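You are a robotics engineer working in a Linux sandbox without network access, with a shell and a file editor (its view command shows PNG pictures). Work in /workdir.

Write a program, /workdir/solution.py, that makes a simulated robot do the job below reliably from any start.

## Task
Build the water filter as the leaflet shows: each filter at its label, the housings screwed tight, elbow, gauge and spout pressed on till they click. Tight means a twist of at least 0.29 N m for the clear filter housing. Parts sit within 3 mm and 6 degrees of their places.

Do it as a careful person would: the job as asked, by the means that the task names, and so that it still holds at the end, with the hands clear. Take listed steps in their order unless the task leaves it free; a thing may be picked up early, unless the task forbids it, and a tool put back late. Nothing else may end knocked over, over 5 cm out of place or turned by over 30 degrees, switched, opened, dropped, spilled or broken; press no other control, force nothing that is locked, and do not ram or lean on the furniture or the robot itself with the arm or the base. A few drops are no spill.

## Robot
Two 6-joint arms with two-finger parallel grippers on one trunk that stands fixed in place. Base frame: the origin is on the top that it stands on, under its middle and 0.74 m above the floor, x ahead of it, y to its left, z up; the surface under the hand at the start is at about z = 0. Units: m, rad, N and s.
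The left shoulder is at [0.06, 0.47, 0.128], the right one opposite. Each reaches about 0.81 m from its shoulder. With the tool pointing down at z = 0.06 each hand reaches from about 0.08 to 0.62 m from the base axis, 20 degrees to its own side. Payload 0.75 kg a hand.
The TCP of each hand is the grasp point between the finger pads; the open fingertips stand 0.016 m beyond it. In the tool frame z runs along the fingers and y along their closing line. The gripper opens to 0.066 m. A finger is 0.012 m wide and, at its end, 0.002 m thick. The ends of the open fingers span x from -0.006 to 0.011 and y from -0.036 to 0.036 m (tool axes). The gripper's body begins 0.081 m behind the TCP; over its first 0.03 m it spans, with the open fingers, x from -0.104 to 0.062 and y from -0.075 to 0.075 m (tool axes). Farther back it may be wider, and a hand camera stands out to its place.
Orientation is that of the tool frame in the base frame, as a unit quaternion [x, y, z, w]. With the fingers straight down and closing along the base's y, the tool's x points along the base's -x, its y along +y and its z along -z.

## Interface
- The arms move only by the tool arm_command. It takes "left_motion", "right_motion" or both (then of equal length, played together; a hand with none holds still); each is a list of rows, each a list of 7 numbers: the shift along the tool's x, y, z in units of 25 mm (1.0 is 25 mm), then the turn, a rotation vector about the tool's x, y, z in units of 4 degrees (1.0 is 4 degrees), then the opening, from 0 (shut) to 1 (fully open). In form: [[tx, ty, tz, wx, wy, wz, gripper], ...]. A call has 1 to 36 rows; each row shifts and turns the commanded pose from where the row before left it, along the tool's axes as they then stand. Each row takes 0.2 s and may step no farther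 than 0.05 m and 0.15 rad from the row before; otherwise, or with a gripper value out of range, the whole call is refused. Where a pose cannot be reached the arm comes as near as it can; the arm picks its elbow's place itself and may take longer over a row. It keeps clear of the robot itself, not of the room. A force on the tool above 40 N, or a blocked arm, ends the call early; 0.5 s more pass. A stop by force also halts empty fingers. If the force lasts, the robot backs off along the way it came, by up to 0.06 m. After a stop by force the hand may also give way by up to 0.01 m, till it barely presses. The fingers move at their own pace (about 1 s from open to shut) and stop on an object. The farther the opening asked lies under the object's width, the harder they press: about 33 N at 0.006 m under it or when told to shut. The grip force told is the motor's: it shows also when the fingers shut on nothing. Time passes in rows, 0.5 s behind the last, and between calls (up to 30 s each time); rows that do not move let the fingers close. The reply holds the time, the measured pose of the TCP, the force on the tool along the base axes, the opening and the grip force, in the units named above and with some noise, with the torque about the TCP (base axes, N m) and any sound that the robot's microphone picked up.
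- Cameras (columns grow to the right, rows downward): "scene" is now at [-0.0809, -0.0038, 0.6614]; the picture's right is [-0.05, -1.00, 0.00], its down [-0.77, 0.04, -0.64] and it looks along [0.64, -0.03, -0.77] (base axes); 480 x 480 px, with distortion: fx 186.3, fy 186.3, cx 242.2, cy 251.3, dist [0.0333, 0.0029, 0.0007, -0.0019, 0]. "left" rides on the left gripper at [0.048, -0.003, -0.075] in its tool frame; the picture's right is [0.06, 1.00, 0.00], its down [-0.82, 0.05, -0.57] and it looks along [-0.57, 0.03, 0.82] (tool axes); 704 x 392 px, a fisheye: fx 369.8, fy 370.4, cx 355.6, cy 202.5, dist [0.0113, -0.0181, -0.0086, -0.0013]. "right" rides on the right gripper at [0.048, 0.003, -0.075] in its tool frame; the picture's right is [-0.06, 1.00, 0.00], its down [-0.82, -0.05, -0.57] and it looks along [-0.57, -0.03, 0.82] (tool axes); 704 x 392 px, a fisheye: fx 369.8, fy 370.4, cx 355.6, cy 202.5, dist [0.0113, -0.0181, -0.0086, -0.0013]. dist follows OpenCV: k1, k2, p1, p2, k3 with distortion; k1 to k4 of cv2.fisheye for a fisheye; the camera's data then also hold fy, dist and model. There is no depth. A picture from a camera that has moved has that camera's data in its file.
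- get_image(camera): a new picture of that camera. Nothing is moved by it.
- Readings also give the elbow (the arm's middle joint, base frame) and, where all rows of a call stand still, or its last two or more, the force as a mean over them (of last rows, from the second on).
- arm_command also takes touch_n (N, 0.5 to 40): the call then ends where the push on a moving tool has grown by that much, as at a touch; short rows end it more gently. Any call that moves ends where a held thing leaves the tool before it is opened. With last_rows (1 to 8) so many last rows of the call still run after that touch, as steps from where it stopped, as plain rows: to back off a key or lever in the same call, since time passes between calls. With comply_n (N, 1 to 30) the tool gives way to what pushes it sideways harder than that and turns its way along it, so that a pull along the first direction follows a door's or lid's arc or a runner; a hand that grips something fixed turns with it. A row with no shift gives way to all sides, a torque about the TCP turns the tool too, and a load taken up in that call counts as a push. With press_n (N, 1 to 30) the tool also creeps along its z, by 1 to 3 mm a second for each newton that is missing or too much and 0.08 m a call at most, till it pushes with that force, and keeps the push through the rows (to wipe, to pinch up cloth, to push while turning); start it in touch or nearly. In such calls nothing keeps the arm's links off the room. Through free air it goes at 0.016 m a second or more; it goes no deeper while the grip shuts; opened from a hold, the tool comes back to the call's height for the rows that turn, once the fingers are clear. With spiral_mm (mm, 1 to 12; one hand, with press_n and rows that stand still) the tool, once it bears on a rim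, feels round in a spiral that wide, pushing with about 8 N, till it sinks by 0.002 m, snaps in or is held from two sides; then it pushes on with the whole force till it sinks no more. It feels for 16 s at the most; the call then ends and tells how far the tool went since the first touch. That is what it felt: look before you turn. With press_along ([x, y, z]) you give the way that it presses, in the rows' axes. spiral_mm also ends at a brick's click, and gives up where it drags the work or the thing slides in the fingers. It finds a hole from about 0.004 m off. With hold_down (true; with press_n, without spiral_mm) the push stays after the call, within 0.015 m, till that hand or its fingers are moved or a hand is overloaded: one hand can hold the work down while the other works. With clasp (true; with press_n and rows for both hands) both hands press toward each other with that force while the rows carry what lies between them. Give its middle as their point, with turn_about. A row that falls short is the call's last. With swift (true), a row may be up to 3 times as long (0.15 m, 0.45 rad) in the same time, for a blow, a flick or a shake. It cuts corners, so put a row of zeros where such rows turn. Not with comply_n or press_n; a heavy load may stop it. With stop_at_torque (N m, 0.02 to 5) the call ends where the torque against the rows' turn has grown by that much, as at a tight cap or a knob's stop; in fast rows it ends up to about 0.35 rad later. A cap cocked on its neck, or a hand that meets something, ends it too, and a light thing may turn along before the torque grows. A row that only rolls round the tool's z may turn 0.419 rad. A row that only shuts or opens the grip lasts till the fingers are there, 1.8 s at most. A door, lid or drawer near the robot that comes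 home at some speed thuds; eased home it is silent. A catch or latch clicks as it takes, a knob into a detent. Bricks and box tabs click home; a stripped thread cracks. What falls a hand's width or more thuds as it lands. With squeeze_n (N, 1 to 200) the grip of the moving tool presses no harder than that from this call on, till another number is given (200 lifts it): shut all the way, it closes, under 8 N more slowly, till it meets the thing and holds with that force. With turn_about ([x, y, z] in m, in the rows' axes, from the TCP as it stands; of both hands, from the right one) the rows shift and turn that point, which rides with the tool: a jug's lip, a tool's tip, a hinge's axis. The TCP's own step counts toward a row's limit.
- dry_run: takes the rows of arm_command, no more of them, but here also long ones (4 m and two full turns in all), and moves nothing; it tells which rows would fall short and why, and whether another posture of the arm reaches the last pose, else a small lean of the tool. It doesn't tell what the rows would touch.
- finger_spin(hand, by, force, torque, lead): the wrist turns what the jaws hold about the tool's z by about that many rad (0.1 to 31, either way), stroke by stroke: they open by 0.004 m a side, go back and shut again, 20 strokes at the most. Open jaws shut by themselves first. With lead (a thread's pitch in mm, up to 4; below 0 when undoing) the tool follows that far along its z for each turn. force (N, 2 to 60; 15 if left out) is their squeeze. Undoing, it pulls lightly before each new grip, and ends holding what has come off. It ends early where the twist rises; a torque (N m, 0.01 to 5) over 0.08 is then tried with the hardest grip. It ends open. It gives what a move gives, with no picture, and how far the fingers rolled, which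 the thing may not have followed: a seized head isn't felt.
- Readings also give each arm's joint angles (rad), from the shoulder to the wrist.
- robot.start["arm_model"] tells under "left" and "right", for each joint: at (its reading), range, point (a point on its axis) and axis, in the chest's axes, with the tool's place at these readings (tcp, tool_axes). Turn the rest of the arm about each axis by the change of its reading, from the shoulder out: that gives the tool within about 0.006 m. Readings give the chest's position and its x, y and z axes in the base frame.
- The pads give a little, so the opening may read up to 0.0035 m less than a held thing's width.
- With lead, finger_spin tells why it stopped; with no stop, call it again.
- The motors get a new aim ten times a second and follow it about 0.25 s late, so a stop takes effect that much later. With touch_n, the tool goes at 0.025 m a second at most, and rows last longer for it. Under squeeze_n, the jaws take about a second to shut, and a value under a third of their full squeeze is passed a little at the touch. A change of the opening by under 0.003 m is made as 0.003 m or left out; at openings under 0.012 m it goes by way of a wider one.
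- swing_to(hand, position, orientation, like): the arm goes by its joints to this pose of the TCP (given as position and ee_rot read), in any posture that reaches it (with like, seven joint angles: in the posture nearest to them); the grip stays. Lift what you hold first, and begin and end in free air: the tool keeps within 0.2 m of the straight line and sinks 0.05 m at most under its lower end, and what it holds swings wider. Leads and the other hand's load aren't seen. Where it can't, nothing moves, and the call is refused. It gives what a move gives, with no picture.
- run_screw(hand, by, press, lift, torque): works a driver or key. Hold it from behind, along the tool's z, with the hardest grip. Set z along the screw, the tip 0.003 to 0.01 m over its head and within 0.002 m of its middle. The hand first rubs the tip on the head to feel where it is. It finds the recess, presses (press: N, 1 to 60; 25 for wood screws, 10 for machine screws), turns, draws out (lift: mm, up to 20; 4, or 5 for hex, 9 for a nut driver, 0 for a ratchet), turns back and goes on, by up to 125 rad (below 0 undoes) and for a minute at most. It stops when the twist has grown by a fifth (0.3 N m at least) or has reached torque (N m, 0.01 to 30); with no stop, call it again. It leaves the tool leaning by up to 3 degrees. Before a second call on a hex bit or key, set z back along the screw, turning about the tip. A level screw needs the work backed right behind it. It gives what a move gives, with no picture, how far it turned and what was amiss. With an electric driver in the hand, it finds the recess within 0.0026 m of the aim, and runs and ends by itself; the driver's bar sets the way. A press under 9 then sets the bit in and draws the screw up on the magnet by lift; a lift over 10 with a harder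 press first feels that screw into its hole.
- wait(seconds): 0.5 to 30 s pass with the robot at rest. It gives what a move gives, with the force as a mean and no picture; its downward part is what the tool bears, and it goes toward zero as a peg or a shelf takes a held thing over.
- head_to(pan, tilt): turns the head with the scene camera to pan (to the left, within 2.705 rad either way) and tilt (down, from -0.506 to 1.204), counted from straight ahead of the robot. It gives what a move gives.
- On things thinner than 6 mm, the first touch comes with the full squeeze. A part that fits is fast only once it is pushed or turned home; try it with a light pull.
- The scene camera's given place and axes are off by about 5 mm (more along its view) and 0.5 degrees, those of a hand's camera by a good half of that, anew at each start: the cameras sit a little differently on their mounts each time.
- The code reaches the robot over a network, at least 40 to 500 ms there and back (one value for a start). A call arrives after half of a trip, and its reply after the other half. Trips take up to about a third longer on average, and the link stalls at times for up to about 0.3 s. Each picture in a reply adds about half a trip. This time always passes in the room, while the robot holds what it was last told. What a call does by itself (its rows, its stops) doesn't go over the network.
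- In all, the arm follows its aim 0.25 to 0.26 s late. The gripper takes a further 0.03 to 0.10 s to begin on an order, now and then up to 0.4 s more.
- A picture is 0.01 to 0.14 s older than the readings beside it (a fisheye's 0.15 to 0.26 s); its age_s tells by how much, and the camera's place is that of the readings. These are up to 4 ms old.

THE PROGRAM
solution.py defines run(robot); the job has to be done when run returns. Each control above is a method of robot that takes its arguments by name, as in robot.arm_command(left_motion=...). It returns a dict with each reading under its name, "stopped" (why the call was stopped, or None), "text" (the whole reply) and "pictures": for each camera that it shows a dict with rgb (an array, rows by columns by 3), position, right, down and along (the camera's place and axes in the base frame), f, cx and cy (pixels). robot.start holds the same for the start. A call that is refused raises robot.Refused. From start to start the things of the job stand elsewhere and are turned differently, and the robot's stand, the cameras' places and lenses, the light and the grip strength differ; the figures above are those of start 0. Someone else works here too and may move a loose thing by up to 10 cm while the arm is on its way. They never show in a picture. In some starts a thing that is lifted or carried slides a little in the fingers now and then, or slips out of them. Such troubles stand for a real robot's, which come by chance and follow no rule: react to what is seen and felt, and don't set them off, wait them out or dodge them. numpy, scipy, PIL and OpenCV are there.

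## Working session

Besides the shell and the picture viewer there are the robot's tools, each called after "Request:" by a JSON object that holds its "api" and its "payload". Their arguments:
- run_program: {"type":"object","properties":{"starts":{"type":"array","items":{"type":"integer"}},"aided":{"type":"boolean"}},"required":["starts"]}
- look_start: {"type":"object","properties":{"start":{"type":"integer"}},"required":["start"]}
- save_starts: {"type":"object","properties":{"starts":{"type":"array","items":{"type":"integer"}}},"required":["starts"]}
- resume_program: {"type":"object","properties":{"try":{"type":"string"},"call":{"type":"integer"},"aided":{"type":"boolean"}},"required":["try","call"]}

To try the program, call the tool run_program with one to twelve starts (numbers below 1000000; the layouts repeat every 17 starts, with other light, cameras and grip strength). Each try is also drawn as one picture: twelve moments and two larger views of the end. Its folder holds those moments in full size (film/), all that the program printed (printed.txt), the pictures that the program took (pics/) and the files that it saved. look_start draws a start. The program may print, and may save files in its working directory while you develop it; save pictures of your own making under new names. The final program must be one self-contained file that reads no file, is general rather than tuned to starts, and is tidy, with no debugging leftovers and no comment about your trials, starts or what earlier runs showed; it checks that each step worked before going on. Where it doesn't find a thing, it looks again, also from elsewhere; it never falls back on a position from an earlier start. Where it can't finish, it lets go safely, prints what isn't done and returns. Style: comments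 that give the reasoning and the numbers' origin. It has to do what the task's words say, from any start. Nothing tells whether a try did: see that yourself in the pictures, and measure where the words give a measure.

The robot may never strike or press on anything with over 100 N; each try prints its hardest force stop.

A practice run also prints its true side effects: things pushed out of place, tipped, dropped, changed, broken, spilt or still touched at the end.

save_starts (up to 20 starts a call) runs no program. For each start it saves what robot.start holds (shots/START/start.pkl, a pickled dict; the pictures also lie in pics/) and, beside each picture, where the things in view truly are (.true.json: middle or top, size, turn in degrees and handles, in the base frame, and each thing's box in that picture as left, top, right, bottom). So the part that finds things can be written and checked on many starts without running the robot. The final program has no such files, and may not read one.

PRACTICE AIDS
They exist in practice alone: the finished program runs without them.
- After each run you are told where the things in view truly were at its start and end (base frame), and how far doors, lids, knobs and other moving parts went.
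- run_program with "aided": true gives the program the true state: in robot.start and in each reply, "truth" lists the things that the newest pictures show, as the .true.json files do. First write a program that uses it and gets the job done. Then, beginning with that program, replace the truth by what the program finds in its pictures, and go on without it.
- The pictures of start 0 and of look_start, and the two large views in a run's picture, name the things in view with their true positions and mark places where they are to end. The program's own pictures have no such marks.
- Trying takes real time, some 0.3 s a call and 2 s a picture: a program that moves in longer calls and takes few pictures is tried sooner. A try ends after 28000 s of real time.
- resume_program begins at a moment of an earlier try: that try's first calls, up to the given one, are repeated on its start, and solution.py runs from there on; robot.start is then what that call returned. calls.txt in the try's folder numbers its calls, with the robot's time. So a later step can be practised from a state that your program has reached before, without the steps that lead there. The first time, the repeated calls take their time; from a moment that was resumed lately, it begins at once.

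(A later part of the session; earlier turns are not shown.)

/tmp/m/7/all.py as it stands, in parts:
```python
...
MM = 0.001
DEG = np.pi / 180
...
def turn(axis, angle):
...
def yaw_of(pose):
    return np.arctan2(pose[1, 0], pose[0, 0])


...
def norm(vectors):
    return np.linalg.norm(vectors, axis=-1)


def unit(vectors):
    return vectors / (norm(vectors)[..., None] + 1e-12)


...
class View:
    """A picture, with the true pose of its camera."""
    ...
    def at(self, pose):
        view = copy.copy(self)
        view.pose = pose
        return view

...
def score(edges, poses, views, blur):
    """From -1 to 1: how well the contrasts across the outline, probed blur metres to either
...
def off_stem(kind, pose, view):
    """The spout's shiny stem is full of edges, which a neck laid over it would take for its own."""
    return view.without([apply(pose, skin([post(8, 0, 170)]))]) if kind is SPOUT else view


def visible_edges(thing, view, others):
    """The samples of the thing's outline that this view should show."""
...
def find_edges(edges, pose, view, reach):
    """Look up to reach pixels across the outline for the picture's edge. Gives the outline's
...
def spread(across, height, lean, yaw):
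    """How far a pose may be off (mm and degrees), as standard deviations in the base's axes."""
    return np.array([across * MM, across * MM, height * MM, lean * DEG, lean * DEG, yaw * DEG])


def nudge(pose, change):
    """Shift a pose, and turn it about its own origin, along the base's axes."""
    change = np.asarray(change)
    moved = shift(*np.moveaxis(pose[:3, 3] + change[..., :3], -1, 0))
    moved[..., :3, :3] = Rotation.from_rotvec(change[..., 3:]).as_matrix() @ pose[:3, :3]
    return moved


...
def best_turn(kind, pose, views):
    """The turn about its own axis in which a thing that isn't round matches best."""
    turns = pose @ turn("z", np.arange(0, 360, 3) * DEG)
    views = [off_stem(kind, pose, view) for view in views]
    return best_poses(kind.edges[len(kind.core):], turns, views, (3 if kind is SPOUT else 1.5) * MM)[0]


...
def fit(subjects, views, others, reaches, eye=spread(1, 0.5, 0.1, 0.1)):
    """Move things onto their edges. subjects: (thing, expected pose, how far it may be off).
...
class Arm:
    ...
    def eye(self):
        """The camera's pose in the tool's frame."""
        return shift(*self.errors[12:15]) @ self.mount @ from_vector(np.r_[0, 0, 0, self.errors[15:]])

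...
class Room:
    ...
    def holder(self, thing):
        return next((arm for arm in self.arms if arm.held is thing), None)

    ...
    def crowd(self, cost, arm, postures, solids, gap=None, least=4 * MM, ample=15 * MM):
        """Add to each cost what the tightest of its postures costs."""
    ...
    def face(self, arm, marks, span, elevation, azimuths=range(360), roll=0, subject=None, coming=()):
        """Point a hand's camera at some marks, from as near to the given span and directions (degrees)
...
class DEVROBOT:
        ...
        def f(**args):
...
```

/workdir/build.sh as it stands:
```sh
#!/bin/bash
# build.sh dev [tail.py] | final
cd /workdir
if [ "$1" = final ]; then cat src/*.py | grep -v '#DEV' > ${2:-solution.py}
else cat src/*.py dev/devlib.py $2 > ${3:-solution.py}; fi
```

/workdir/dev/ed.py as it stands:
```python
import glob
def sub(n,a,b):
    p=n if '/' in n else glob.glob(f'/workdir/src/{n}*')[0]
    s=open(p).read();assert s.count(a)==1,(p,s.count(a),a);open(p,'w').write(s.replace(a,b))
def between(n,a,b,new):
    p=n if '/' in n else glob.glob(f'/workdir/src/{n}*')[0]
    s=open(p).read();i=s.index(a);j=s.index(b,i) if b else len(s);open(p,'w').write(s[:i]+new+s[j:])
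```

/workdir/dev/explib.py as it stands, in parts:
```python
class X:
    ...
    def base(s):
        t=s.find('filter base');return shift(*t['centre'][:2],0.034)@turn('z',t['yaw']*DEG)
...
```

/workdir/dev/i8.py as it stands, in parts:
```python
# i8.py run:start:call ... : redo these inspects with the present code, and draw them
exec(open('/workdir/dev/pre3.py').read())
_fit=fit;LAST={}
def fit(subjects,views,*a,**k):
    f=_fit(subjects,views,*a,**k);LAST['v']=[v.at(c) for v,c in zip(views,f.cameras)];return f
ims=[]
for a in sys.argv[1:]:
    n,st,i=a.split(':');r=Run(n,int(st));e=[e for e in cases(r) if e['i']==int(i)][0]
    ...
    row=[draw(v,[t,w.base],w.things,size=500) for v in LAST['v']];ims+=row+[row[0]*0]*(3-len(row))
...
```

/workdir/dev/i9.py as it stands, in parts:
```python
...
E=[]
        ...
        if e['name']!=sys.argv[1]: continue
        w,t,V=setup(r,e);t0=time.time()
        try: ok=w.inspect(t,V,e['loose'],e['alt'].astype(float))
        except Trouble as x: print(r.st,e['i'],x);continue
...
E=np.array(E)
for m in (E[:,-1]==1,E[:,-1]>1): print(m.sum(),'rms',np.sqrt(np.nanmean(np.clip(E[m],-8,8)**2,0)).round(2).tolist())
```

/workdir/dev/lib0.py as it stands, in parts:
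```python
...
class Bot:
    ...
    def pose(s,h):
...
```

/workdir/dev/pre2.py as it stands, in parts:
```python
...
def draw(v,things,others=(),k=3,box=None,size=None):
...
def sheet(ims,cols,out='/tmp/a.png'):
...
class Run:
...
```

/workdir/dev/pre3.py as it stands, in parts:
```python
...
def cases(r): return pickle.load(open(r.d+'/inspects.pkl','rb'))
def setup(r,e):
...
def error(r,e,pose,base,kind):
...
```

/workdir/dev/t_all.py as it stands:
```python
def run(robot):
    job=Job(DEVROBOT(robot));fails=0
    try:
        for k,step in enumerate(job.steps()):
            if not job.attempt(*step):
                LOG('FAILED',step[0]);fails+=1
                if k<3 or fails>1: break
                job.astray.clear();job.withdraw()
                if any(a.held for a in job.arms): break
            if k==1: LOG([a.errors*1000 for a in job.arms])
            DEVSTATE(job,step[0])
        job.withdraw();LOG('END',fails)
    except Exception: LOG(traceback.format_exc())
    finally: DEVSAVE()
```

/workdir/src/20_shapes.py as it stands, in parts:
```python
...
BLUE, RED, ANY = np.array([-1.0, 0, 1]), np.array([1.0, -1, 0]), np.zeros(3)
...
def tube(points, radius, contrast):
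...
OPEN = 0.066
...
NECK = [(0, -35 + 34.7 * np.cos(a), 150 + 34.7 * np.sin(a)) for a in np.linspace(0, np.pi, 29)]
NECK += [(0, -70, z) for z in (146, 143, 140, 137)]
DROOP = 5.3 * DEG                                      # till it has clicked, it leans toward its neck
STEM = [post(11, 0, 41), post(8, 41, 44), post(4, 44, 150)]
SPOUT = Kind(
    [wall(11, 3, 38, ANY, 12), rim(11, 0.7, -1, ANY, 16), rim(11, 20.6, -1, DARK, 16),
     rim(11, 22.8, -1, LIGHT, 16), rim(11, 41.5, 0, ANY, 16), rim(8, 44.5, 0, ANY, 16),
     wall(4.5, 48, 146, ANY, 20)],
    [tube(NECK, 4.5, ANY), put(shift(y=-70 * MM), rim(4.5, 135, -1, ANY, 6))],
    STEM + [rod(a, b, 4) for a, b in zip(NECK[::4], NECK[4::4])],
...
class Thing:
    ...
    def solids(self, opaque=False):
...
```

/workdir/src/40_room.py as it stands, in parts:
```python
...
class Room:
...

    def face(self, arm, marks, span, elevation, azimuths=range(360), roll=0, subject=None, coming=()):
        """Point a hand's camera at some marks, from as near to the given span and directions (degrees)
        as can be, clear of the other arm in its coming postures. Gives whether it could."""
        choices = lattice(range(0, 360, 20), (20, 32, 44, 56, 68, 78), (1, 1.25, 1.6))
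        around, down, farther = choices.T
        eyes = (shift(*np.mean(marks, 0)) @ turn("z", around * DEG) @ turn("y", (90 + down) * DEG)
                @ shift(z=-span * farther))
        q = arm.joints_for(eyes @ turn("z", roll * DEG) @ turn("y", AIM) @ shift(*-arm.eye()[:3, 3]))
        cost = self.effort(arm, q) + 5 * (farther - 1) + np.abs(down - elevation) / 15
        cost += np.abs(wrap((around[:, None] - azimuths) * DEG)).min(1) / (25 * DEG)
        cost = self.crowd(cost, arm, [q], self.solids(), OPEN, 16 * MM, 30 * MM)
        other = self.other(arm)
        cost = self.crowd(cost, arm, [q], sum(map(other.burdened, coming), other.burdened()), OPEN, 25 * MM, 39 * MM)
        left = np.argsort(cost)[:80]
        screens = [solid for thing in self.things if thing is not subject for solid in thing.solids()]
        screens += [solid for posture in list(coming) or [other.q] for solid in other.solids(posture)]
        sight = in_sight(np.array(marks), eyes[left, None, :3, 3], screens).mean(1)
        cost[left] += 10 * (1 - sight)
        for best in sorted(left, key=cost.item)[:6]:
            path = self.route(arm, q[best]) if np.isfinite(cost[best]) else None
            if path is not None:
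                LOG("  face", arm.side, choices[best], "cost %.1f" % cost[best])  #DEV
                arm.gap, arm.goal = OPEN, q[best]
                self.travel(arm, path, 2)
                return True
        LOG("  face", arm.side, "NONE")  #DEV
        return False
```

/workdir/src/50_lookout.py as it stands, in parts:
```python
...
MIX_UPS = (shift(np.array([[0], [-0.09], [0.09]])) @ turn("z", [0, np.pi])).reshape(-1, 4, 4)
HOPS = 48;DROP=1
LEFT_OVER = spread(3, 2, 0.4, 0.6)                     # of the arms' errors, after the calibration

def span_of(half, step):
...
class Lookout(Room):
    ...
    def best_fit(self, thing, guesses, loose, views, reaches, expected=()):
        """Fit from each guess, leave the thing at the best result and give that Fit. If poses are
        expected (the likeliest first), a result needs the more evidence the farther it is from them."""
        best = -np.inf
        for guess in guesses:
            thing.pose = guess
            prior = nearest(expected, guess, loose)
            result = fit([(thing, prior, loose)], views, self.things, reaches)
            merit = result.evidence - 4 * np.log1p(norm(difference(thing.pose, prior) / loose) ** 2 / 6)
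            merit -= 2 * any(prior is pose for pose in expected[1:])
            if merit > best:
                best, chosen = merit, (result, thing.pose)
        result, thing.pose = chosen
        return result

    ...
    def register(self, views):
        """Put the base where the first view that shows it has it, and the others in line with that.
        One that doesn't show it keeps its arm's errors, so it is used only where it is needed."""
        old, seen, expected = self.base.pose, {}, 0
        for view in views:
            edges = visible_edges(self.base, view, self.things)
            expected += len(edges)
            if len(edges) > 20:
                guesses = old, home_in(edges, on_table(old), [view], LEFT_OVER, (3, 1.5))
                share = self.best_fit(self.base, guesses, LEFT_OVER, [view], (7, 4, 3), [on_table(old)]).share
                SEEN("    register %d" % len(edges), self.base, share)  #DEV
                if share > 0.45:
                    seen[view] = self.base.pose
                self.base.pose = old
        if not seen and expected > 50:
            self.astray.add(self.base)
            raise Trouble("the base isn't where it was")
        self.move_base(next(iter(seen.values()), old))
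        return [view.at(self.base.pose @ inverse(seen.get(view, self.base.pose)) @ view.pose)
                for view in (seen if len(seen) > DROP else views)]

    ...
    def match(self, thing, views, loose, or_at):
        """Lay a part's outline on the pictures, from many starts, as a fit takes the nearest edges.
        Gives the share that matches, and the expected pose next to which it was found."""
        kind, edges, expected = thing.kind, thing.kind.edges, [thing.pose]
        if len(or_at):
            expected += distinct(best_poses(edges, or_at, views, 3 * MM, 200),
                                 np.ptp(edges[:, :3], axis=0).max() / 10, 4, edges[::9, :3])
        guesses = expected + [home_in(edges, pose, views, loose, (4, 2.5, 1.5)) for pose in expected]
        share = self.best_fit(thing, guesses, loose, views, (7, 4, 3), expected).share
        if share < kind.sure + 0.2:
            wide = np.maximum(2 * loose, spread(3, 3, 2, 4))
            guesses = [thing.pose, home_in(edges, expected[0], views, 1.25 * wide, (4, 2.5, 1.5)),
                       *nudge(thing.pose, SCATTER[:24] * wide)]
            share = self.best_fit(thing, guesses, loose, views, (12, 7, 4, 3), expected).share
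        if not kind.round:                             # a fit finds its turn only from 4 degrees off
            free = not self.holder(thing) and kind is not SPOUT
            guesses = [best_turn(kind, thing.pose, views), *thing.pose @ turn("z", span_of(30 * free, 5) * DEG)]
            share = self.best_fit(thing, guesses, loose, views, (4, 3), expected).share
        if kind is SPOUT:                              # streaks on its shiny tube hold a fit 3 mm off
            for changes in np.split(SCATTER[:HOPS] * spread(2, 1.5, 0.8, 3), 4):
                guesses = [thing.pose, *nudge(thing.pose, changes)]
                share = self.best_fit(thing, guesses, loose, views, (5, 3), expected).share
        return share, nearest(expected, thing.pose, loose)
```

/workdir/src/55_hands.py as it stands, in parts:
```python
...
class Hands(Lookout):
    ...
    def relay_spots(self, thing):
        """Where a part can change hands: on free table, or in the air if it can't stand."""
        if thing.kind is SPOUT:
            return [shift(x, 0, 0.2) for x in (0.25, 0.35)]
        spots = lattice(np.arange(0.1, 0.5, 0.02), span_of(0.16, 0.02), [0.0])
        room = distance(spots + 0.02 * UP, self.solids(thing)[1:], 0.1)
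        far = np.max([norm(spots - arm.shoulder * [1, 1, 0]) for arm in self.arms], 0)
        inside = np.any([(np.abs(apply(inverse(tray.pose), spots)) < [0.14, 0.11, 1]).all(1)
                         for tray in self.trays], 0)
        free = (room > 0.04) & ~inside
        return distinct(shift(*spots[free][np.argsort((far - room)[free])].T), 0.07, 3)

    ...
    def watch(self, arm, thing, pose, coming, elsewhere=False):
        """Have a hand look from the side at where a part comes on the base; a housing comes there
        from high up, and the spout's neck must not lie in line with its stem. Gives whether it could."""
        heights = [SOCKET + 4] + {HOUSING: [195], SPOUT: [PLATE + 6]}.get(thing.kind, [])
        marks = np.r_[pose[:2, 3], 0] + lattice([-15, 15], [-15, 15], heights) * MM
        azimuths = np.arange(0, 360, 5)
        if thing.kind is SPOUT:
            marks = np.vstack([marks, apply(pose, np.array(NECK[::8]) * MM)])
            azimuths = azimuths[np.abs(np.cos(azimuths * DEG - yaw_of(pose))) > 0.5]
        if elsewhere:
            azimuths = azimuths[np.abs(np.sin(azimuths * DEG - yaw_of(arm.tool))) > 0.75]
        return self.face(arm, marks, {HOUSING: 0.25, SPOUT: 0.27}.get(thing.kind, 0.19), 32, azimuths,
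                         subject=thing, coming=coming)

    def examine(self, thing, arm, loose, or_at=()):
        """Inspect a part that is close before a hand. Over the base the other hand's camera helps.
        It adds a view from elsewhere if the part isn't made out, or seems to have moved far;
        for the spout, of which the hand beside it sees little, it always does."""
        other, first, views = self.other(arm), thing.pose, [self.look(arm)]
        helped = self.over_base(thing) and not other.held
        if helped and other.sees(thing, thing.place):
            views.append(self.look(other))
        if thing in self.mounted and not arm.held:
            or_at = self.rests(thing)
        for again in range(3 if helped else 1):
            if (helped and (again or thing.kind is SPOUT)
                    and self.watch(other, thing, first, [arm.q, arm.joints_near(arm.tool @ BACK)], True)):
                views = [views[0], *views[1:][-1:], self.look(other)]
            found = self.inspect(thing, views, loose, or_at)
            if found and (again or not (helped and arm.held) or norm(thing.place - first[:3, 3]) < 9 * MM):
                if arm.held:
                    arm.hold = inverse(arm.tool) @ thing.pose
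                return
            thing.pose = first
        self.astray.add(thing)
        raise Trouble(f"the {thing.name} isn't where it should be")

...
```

```bash
cd /workdir; export OMP_NUM_THREADS=1 OPENBLAS_NUM_THREADS=1; python3 dev/i8.py 022:21:317 022:27:380
```

```text
[-1 0s]     neck 127
022:21:317 True ('   inspect 3', np.float64(0.7281553398058253)) err [ 1.5 -1.4 -0.2 -8. ] was [ 1.5 -1.4  0.9 -0.8] prior [ 2.6 -1.5  1.1 -3.6] lean [-0.3 -0.1] tilt 1
022:27:380 True ('   inspect 1', np.float64(0.6379310344827587)) err [-2.5 -0.5  0.9  3.7] was [-4.2 -1.   1.7 -4.7] prior [-4.2  2.  -2.4 -5.4] lean [3.5 1.1] tilt 0
```

View /tmp/a.png

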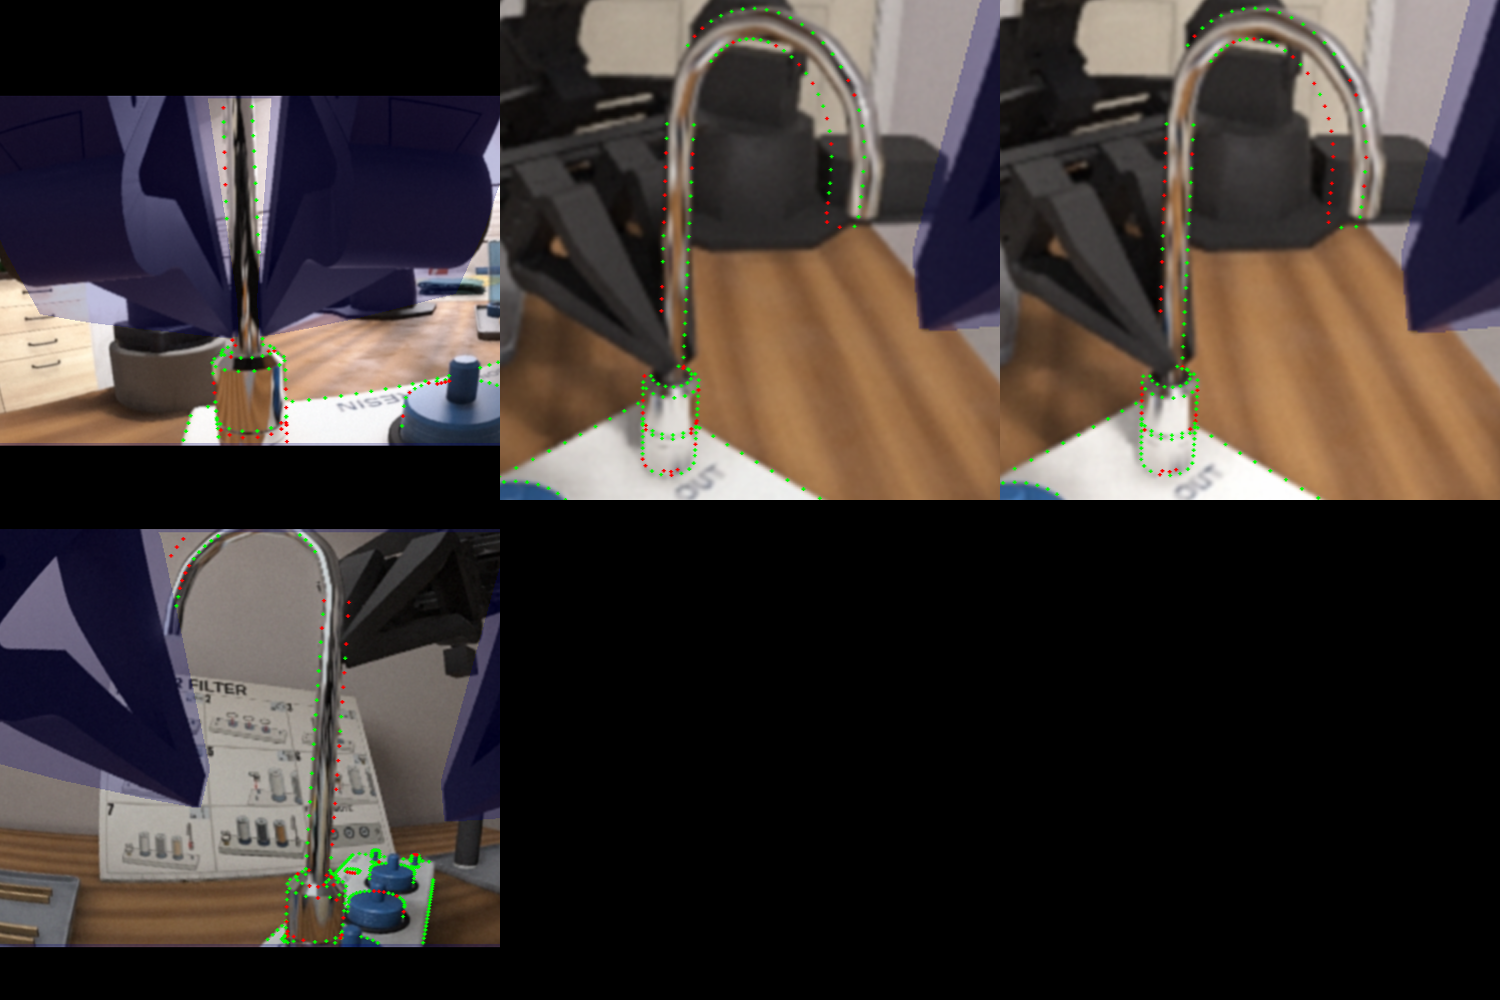

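```bash
cd /workdir; export OMP_NUM_THREADS=1 OPENBLAS_NUM_THREADS=1; python3 - <<'E'
exec(open('dev/ed.py').read())
between('50','''            free = not self.holder(thing) and kind is not SPOUT''','''        if kind is SPOUT:                              # streaks''','''            turns = span_of(15 if kind is SPOUT else 0 if self.holder(thing) else 30, 5) * DEG
            guesses = [best_turn(kind, thing.pose, views), *thing.pose @ turn("z", turns)]
            share = self.best_fit(thing, guesses, loose, views, (4, 3), expected).share
''')
sub('50','seen if len(seen) > DROP else views','seen if len(seen) > 1 else views')
sub('50','HOPS = 48;DROP=1\n','')
sub('50','SCATTER[:HOPS]','SCATTER[:48]')
sub('40','''    def face(self, arm, marks, span, elevation, azimuths=range(360), roll=0, subject=None, coming=()):''','''    def face(self, arm, marks, span, elevation, azimuths=range(360), roll=0, subject=None, coming=(),
             elsewhere=False):''')
sub('40','''        cost = self.crowd(cost, arm, [q], self.solids(), OPEN, 16 * MM, 30 * MM)
''','''        if elsewhere:
            cost += 8 * (eyes[:, :3, 2] @ unit(np.mean(marks, 0) - (arm.tool @ arm.eye())[:3, 3])) ** 4
        cost = self.crowd(cost, arm, [q], self.solids(), OPEN, 16 * MM, 30 * MM)
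''')
sub('55','''        if elsewhere:
            azimuths = azimuths[np.abs(np.sin(azimuths * DEG - yaw_of(arm.tool))) > 0.75]
''','')
sub('55','subject=thing, coming=coming)','subject=thing, coming=coming, elsewhere=elsewhere)')
sub('55','if thing in self.mounted and not arm.held:','if thing in self.mounted and not (arm.held or self.link.clicked):')
E
Q=1.8 python3 dev/i9.py spout 022
```

```text
022:17:324 come_to 1      True 0.75 [-3.6 -0.1  0.8  2.  -0.1] was True [-5.8  1.1  1.1 -1.8  0.4] 0.3s
022:21:218 come_to 1      True 0.77 [ 2.  -0.  -1.4  1.1  0.2] was True [ 3.3 -0.1 -3.3  2.4  0.4] 0.3s
022:21:260 take_and_ 3 held True 0.82 [ 1.9 -0.3  0.1  0.6 -0. ] was True [ 0.  -1.4 -1.3 -0.2 -0. ] 0.6s
022:21:317 take_and_ 3 held True 0.73 [-3.5 -0.1  0.2 -8.  -0.6] was True [ 0.  -1.4  1.  -0.8  0.1] 0.8s
022:24:296 inspect_l 3 held True 0.82 [-0.2  0.1  1.2 -0.   2.3] was True [-1.6 -4.1  0.5  0.3  0.3] 1.0s
022:24:306 inspect_l 3 held True 0.82 [ 0.3  0.7  0.8 -0.3  2.4] was True [-1.2 -3.5 -0.9  0.2  0.2] 1.0s
022:24:321 come_to 1 held True 0.78 [2.4 0.4 1.  0.8 0.4] was True [ 0.3 -5.6  4.3  1.8  0. ] 0.6s
022:25:289 come_to 1      True 0.82 [-0.9  1.2 -2.6 -2.1 -0. ] was True [ 0.1  1.5 -3.2  0.3  0.5] 0.3s
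022:25:299 come_to 1 held True 0.79 [-0.2 -2.4  2.9  0.6  0. ] was True [ 0.6  4.9 -0.8  5.6  0.3] 0.3s
022:26:303 come_to 1 held True 0.76 [ 0.8 -2.5  0.4 -2.2  0.7] was False [ 0.7 -2.8 -2.7 -4.1  1.5] 0.4s
022:26:306 come_to 1 held True 0.67 [ 0.3 -2.3  0.5 -0.1  1.9] was False [ 1.3 -2.  -2.4 -1.1  1.9] 0.4s
022:26:308 inspect_l 1 held True 0.77 [-1.3 -3.1 -0.8 -6.2  0.9] was True [-4.6 -2.7 -0.6 -6.3 -0.6] 0.3s
022:27:327 come_to 1      True 0.84 [ 0.7  2.1  1.9 -0.  -0.9] was True [ 0.4  5.5  0.1  1.6 -0.9] 0.2s
022:27:369 come_to 1 held True 0.63 [6.6 3.2 0.4 5.9 2.8] was True [ 2.3  3.2  0.1 -2.5  2.2] 0.4s
022:27:380 come_to 1 held True 0.64 [5.1 1.4 1.  3.7 3.7] was False [-2.4 -0.4  1.9 -4.7  2.9] 0.4s
022:27:382 inspect_l 1 held True 0.75 [-1.2  1.5  1.4 -5.6  7.6] was True [-1.9  3.5 -0.6 -5.8  8.6] 0.3s
022:33:238 come_to 1      True 0.73 [-2.1 -2.9  1.6  1.6  0.3] was True [-0.5 -5.3 -0.7 -3.8  0.4] 0.3s
022:33:287 come_to 3      True 0.72 [-1.4  8.9 -1.3 12.3 -0.8] was True [-0.6  1.1 -1.1 -2.5 -0.6] 0.8s
022:33:324 take_and_ 3 held True 0.76 [ 0.1 -2.  -0.2  0.6  0.2] was True [-0.9 -1.3 -1.1 -0.4  0.5] 0.5s
16 rms [2.56, 1.9, 1.36, 2.91, 2.32, 2.44, 3.24, 2.1, 3.43, 2.3, 0.75, 1.0]
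56 rms [0.87, 1.38, 0.66, 1.63, 0.65, 1.88, 1.94, 1.19, 1.8, 0.63, 0.76, 3.0]
```

```bash
cd /workdir; export OMP_NUM_THREADS=1 OPENBLAS_NUM_THREADS=1; cat > dev/k3.py <<'E'
exec(open('/workdir/dev/pre3.py').read())
ims=[]
for a in sys.argv[1:]:
    n,st,i=a.split(':');r=Run(n,int(st));e=[e for e in cases(r) if e['i']==int(i)][0]
    w,t,V=setup(r,e);V=w.register(V);p0=t.pose;w.match(t,V,e['loose'],e['alt'].astype(float));p1=t.pose;er,tr=error(r,e,t.pose,w.base.pose,t.kind)
    for p in (p1,p1@turn('z',-er[3]*DEG)):
        t.pose=p;f=fit([(t,p0,e['loose'])],V,w.things,(4,3,3));print(a,f.share,f.evidence,error(r,e,t.pose,w.base.pose,t.kind)[0])
        for v,c in zip(V,f.cameras):
            v=v.at(c);ed=visible_edges(t,v,w.things);*_,off,ok=find_edges(ed,t.pose,v,3);ok&=abs(off)<1.2;nk=ed[:,1]<-12*MM;print('   neck',ok[nk].sum(),nk.sum(),'rest',ok[~nk].sum(),(~nk).sum())
            ims.append(draw(v,[t],w.things,size=400))
sheet(ims,3)
E
python3 dev/k3.py 022:21:317 022:33:287
```

```text
022:21:317 0.720873786407767 93.0 [ 1.1 -1.  -0.2 -8.4]
   neck 0 0 rest 56 82
   neck 40 53 rest 82 110
   neck 33 53 rest 86 110
022:21:317 0.7094430992736077 88.5 [ 1.2 -1.1 -0.1 -1. ]
   neck 0 0 rest 58 82
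   neck 37 53 rest 82 111
   neck 34 53 rest 84 111
022:33:287 0.7020057306590258 72.5 [ 0.3  1.6 -2.1  5.9]
   neck 37 53 rest 88 122
   neck 29 53 rest 96 122
022:33:287 0.6875 68.0 [ 0.4  1.4 -1.8  3. ]
   neck 37 52 rest 88 122
   neck 29 53 rest 91 121
```

View /tmp/a.png

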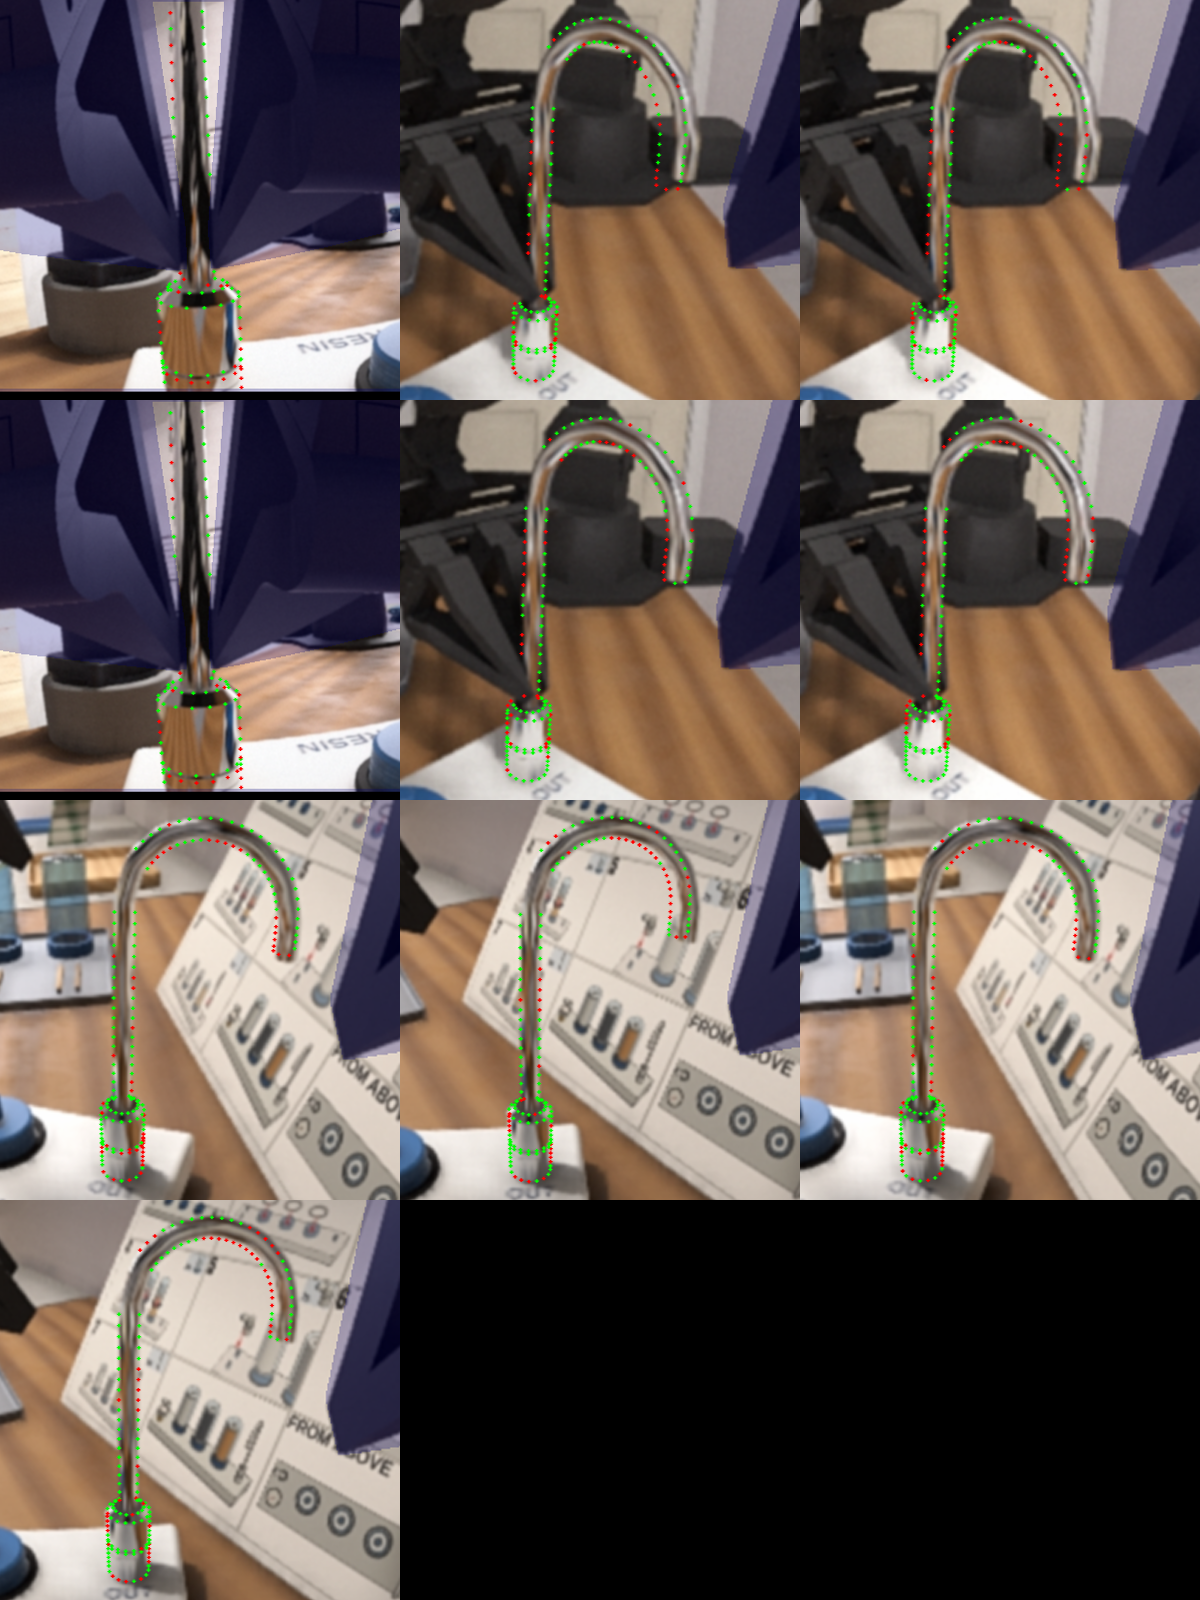

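```bash
cd /workdir; export OMP_NUM_THREADS=1 OPENBLAS_NUM_THREADS=1; cat > dev/k4.py <<'E'
exec(open('/workdir/dev/pre3.py').read());np.set_printoptions(precision=2)
ST=np.vstack([tube(NECK[4:],r,ANY) for r in (1.2,3.6)])
for a in sys.argv[1:]:
    n,st,i=a.split(':');r=Run(n,int(st));e=[e for e in cases(r) if e['i']==int(i)][0]
    w,t,V=setup(r,e);V=w.register(V);p0=t.pose;w.match(t,V,e['loose'],e['alt'].astype(float));p1=t.pose;er,tr=error(r,e,t.pose,w.base.pose,t.kind)
    P=p1@turn('z',(np.arange(-14,15,2)-er[3])*DEG);print(a,er)
    for v in V: print('  ',score(ST,P,[v],1.2*MM))
E
python3 dev/k4.py 022:21:317 022:33:287 022:27:369 022:27:380 022:26:288
```

```text
022:21:317 [ 1.12 -1.04 -0.16 -8.47]
   [ 0.09  0.22  0.35  0.5   0.57  0.5   0.39  0.29  0.14  0.05  0.05 -0.01 -0.01 -0.    0.  ]
   [0.36 0.37 0.39 0.41 0.56 0.51 0.62 0.55 0.63 0.47 0.55 0.53 0.46 0.46 0.42]
   [0.33 0.34 0.43 0.42 0.55 0.57 0.67 0.58 0.66 0.49 0.54 0.54 0.44 0.43 0.45]
022:33:287 [ 0.14  2.4  -2.19 10.46]
   [0.41 0.41 0.43 0.47 0.51 0.53 0.51 0.51 0.6  0.61 0.59 0.57 0.57 0.58 0.57]
   [0.46 0.5  0.52 0.54 0.53 0.52 0.54 0.54 0.5  0.51 0.51 0.48 0.46 0.45 0.43]
022:27:369 [ 0.97 -1.02 -0.46  5.94]
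   [0.26 0.3  0.35 0.44 0.46 0.53 0.6  0.58 0.49 0.34 0.29 0.22 0.14 0.12 0.12]
022:27:380 [-1.83 -0.32  1.1   3.89]
   [0.26 0.35 0.35 0.38 0.55 0.46 0.47 0.42 0.38 0.38 0.29 0.28 0.19 0.2  0.19]Traceback (most recent call last):
  File "/workdir/dev/k4.py", line 5, in <module>
    w,t,V=setup(r,e);V=w.register(V);p0=t.pose;w.match(t,V,e['loose'],e['alt'].astype(float));p1=t.pose;er,tr=error(r,e,t.pose,w.base.pose,t.kind)
                                               ~~~~~~~^^^^^^^^^^^^^^^^^^^^^^^^^^^^^^^^^^^^^^^
  File "<string>", line 347, in match
  File "<string>", line 103, in best_poses
  File "<string>", line 84, in score
  File "<string>", line 63, in outline
ValueError: matmul: Input operand 1 has a mismatch in its core dimension 0, with gufunc signature (n?,k),(k,m?)->(n?,m?) (size 3 is different from 4)
```

```bash
cd /workdir; export OMP_NUM_THREADS=1 OPENBLAS_NUM_THREADS=1; python3 - <<'E'
exec(open('dev/ed.py').read())
sub('20','''DROOP = 5.3''','''STREAKS = np.vstack([tube(NECK[4:], radius, ANY) for radius in (0.7, 2.1, 3.5)])    # it is shiny
DROOP = 5.3''')
sub('50','''            if merit > best:''','''            if thing.kind is SPOUT:
                seen = [off_stem(SPOUT, thing.pose, view) for view in map(View.at, views, result.cameras)]
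                merit += SW * len(views) * score(STREAKS, thing.pose[None], seen, SB * MM)[0]
            if merit > best:''')
sub('50','LEFT_OVER = ','SW=60;SB=1\nLEFT_OVER = ')
sub('dev/i9.py',"w,t,V=setup(r,e);t0=time.time()","w,t,V=setup(r,e);t0=time.time()\n        if 'JIT' in globals(): t.pose=nudge(t.pose,np.random.default_rng(e['i']+JIT).normal(size=6)*spread(1.5,1.5,1,3))")
sub('dev/i9.py',".round(2).tolist())",".round(2).tolist()[:5],'yaw>2.5:',(abs(E[m,3])>2.5).sum(),'xy>2:',(norm(E[m,:2])>2).sum())")
E
R='SPOUT.edges[np.isclose(SPOUT.edges[:,9],0.0045),9]'; export Q=99; for x in "SW=0;JIT=1" "SW=60;JIT=1" "SW=150;JIT=1" "SW=60;JIT=1;$R=0.0042" "SW=60;JIT=1;$R=0.0039" "SW=0;JIT=1;$R=0.0042" "SW=60" "$R=0.0042"; do echo "$x"; done | xargs -d'\n' -P2 -I{} sh -c 'o=$(X="{}" python3 dev/i9.py spout 022); echo "{}";echo "$o"'
```

```text
SW=60;JIT=1
16 rms [2.53, 1.84, 1.52, 2.4, 2.53] yaw>2.5: 3 xy>2: 10
56 rms [0.99, 1.33, 0.74, 1.32, 0.67] yaw>2.5: 1 xy>2: 4
SW=0;JIT=1
16 rms [2.94, 2.28, 1.44, 3.59, 2.54] yaw>2.5: 9 xy>2: 12
56 rms [1.01, 1.42, 0.65, 1.82, 0.67] yaw>2.5: 3 xy>2: 5
SW=60;JIT=1;SPOUT.edges[np.isclose(SPOUT.edges[:,9],0.0045),9]=0.0042
16 rms [2.81, 2.19, 1.48, 3.19, 2.38] yaw>2.5: 7 xy>2: 13
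56 rms [0.82, 0.95, 0.63, 1.01, 0.7] yaw>2.5: 2 xy>2: 3
SW=150;JIT=1
16 rms [2.58, 2.35, 1.39, 3.04, 1.65] yaw>2.5: 4 xy>2: 11
56 rms [1.07, 1.15, 0.81, 0.79, 0.68] yaw>2.5: 0 xy>2: 5
SW=60;JIT=1;SPOUT.edges[np.isclose(SPOUT.edges[:,9],0.0045),9]=0.0039
16 rms [3.73, 3.65, 2.52, 3.26, 2.8] yaw>2.5: 8 xy>2: 14
56 rms [1.0, 0.98, 0.69, 1.15, 0.73] yaw>2.5: 2 xy>2: 6
SW=0;JIT=1;SPOUT.edges[np.isclose(SPOUT.edges[:,9],0.0045),9]=0.0042
16 rms [3.64, 3.12, 1.43, 3.73, 1.63] yaw>2.5: 9 xy>2: 13
56 rms [0.8, 0.98, 0.67, 0.97, 0.68] yaw>2.5: 2 xy>2: 3
SW=60
16 rms [2.03, 1.8, 1.58, 3.01, 2.56] yaw>2.5: 5 xy>2: 9
56 rms [0.8, 1.03, 0.76, 0.7, 0.67] yaw>2.5: 0 xy>2: 3
SPOUT.edges[np.isclose(SPOUT.edges[:,9],0.0045),9]=0.0042
16 rms [2.82, 2.31, 2.15, 3.44, 2.55] yaw>2.5: 9 xy>2: 14
56 rms [0.98, 0.97, 0.65, 1.11, 0.72] yaw>2.5: 3 xy>2: 5
```

```bash
cd /workdir; export OMP_NUM_THREADS=1 OPENBLAS_NUM_THREADS=1; python3 - <<'E'
exec(open('dev/ed.py').read())
sub('50','SW=60;SB=1\n','')
sub('50','''            if thing.kind is SPOUT:
                seen =''','''            if thing.kind is SPOUT:                    # its neck's streaks show better than its outline
                seen =''')
sub('50','SW * len(views)','120 * len(views)')
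sub('50','SB * MM','MM')
E
Q=2.2 python3 dev/i9.py spout 022 & dev/mall.sh 7 9 10; wait; cat dev/mall.sh
```

```text
022:17:324 come_to 1      True 0.76 [-3.6 -0.1  0.8  2.  -0.1] was True [-5.8  1.1  1.1 -1.8  0.4] 0.6s
022:24:296 inspect_l 3 held True 0.82 [-0.2  0.1  1.2 -0.   2.3] was True [-1.6 -4.1  0.5  0.3  0.3] 1.2s
022:24:306 inspect_l 3 held True 0.82 [ 0.3  0.7  0.8 -0.3  2.4] was True [-1.2 -3.5 -0.9  0.2  0.2] 1.4s
022:24:321 come_to 1 held True 0.78 [2.4 0.4 1.  0.8 0.4] was True [ 0.3 -5.6  4.3  1.8  0. ] 0.7s
022:24:372 take_and_ 3 held True 0.72 [ 0.5  2.6 -2.7 -0.9  0.5] was True [-0.8  0.4  1.2 -1.6  0.2] 1.2s
022:25:289 come_to 1      True 0.81 [-0.7  1.2 -2.5 -1.3  0.1] was True [ 0.1  1.5 -3.2  0.3  0.5] 0.5s
022:25:299 come_to 1 held True 0.81 [-0.3 -1.3  2.3 -0.1  0.4] was True [ 0.6  4.9 -0.8  5.6  0.3] 0.4s
022:26:303 come_to 1 held True 0.68 [-2.  -2.3 -0.  -6.1  1.6] was False [ 0.7 -2.8 -2.7 -4.1  1.5] 0.6s
022:26:306 come_to 1 held True 0.66 [ 0.3 -2.3  0.5 -0.1  1.9] was False [ 1.3 -2.  -2.4 -1.1  1.9] 0.7s
022:26:308 inspect_l 1 held True 0.68 [-4.  -2.9  1.  -6.2 -0.6] was True [-4.6 -2.7 -0.6 -6.3 -0.6] 0.5s
022:27:380 come_to 1 held True 0.58 [ 2.1  1.4 -3.3 -4.1  5.3] was False [-2.4 -0.4  1.9 -4.7  2.9] 0.9s
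022:27:382 inspect_l 1 held False 0.42 [ 1.1 -2.2 -0.9 -6.9  5.7] was True [-1.9  3.5 -0.6 -5.8  8.6] 0.4s
022:33:238 come_to 1      True 0.75 [-2.7 -3.2  0.9 -3.7  0.2] was True [-0.5 -5.3 -0.7 -3.8  0.4] 0.4s
16 rms [1.94, 1.71, 1.48, 3.22, 2.09] yaw>2.5: 5 xy>2: 9
56 rms [0.7, 0.93, 0.73, 0.65, 0.66] yaw>2.5: 0 xy>2: 2
1 7 OK sim 1095s cpu 45s calls 688 pics 178 real 95s ((0.0024), 'base')
1 9 OK sim 970s cpu 35s calls 607 pics 149 real 80s ((0.0033), 'base')
1 10 OK sim 956s cpu 30s calls 589 pics 145 real 49s ((0.0031), 'base')
#!/bin/bash
export OMP_NUM_THREADS=1 OPENBLAS_NUM_THREADS=1 TAIL=${TAIL:-/workdir/dev/t_all.py}
cd /workdir; printf '%s\n' "$@" | xargs -P2 -I{} sh -c 'python3 dev/m.py {} 2>&1 | uniq -c | sed "s,np.float64,," | cut -c7-140 > /tmp/m/r{}.txt'; for s in "$@"; do cat /tmp/m/r$s.txt; done
```

```bash
cd /workdir; ./build.sh dev dev/t_all.py; python3 -c "import ast;ast.parse(open('solution.py').read())"
```

```text
(no output)
```

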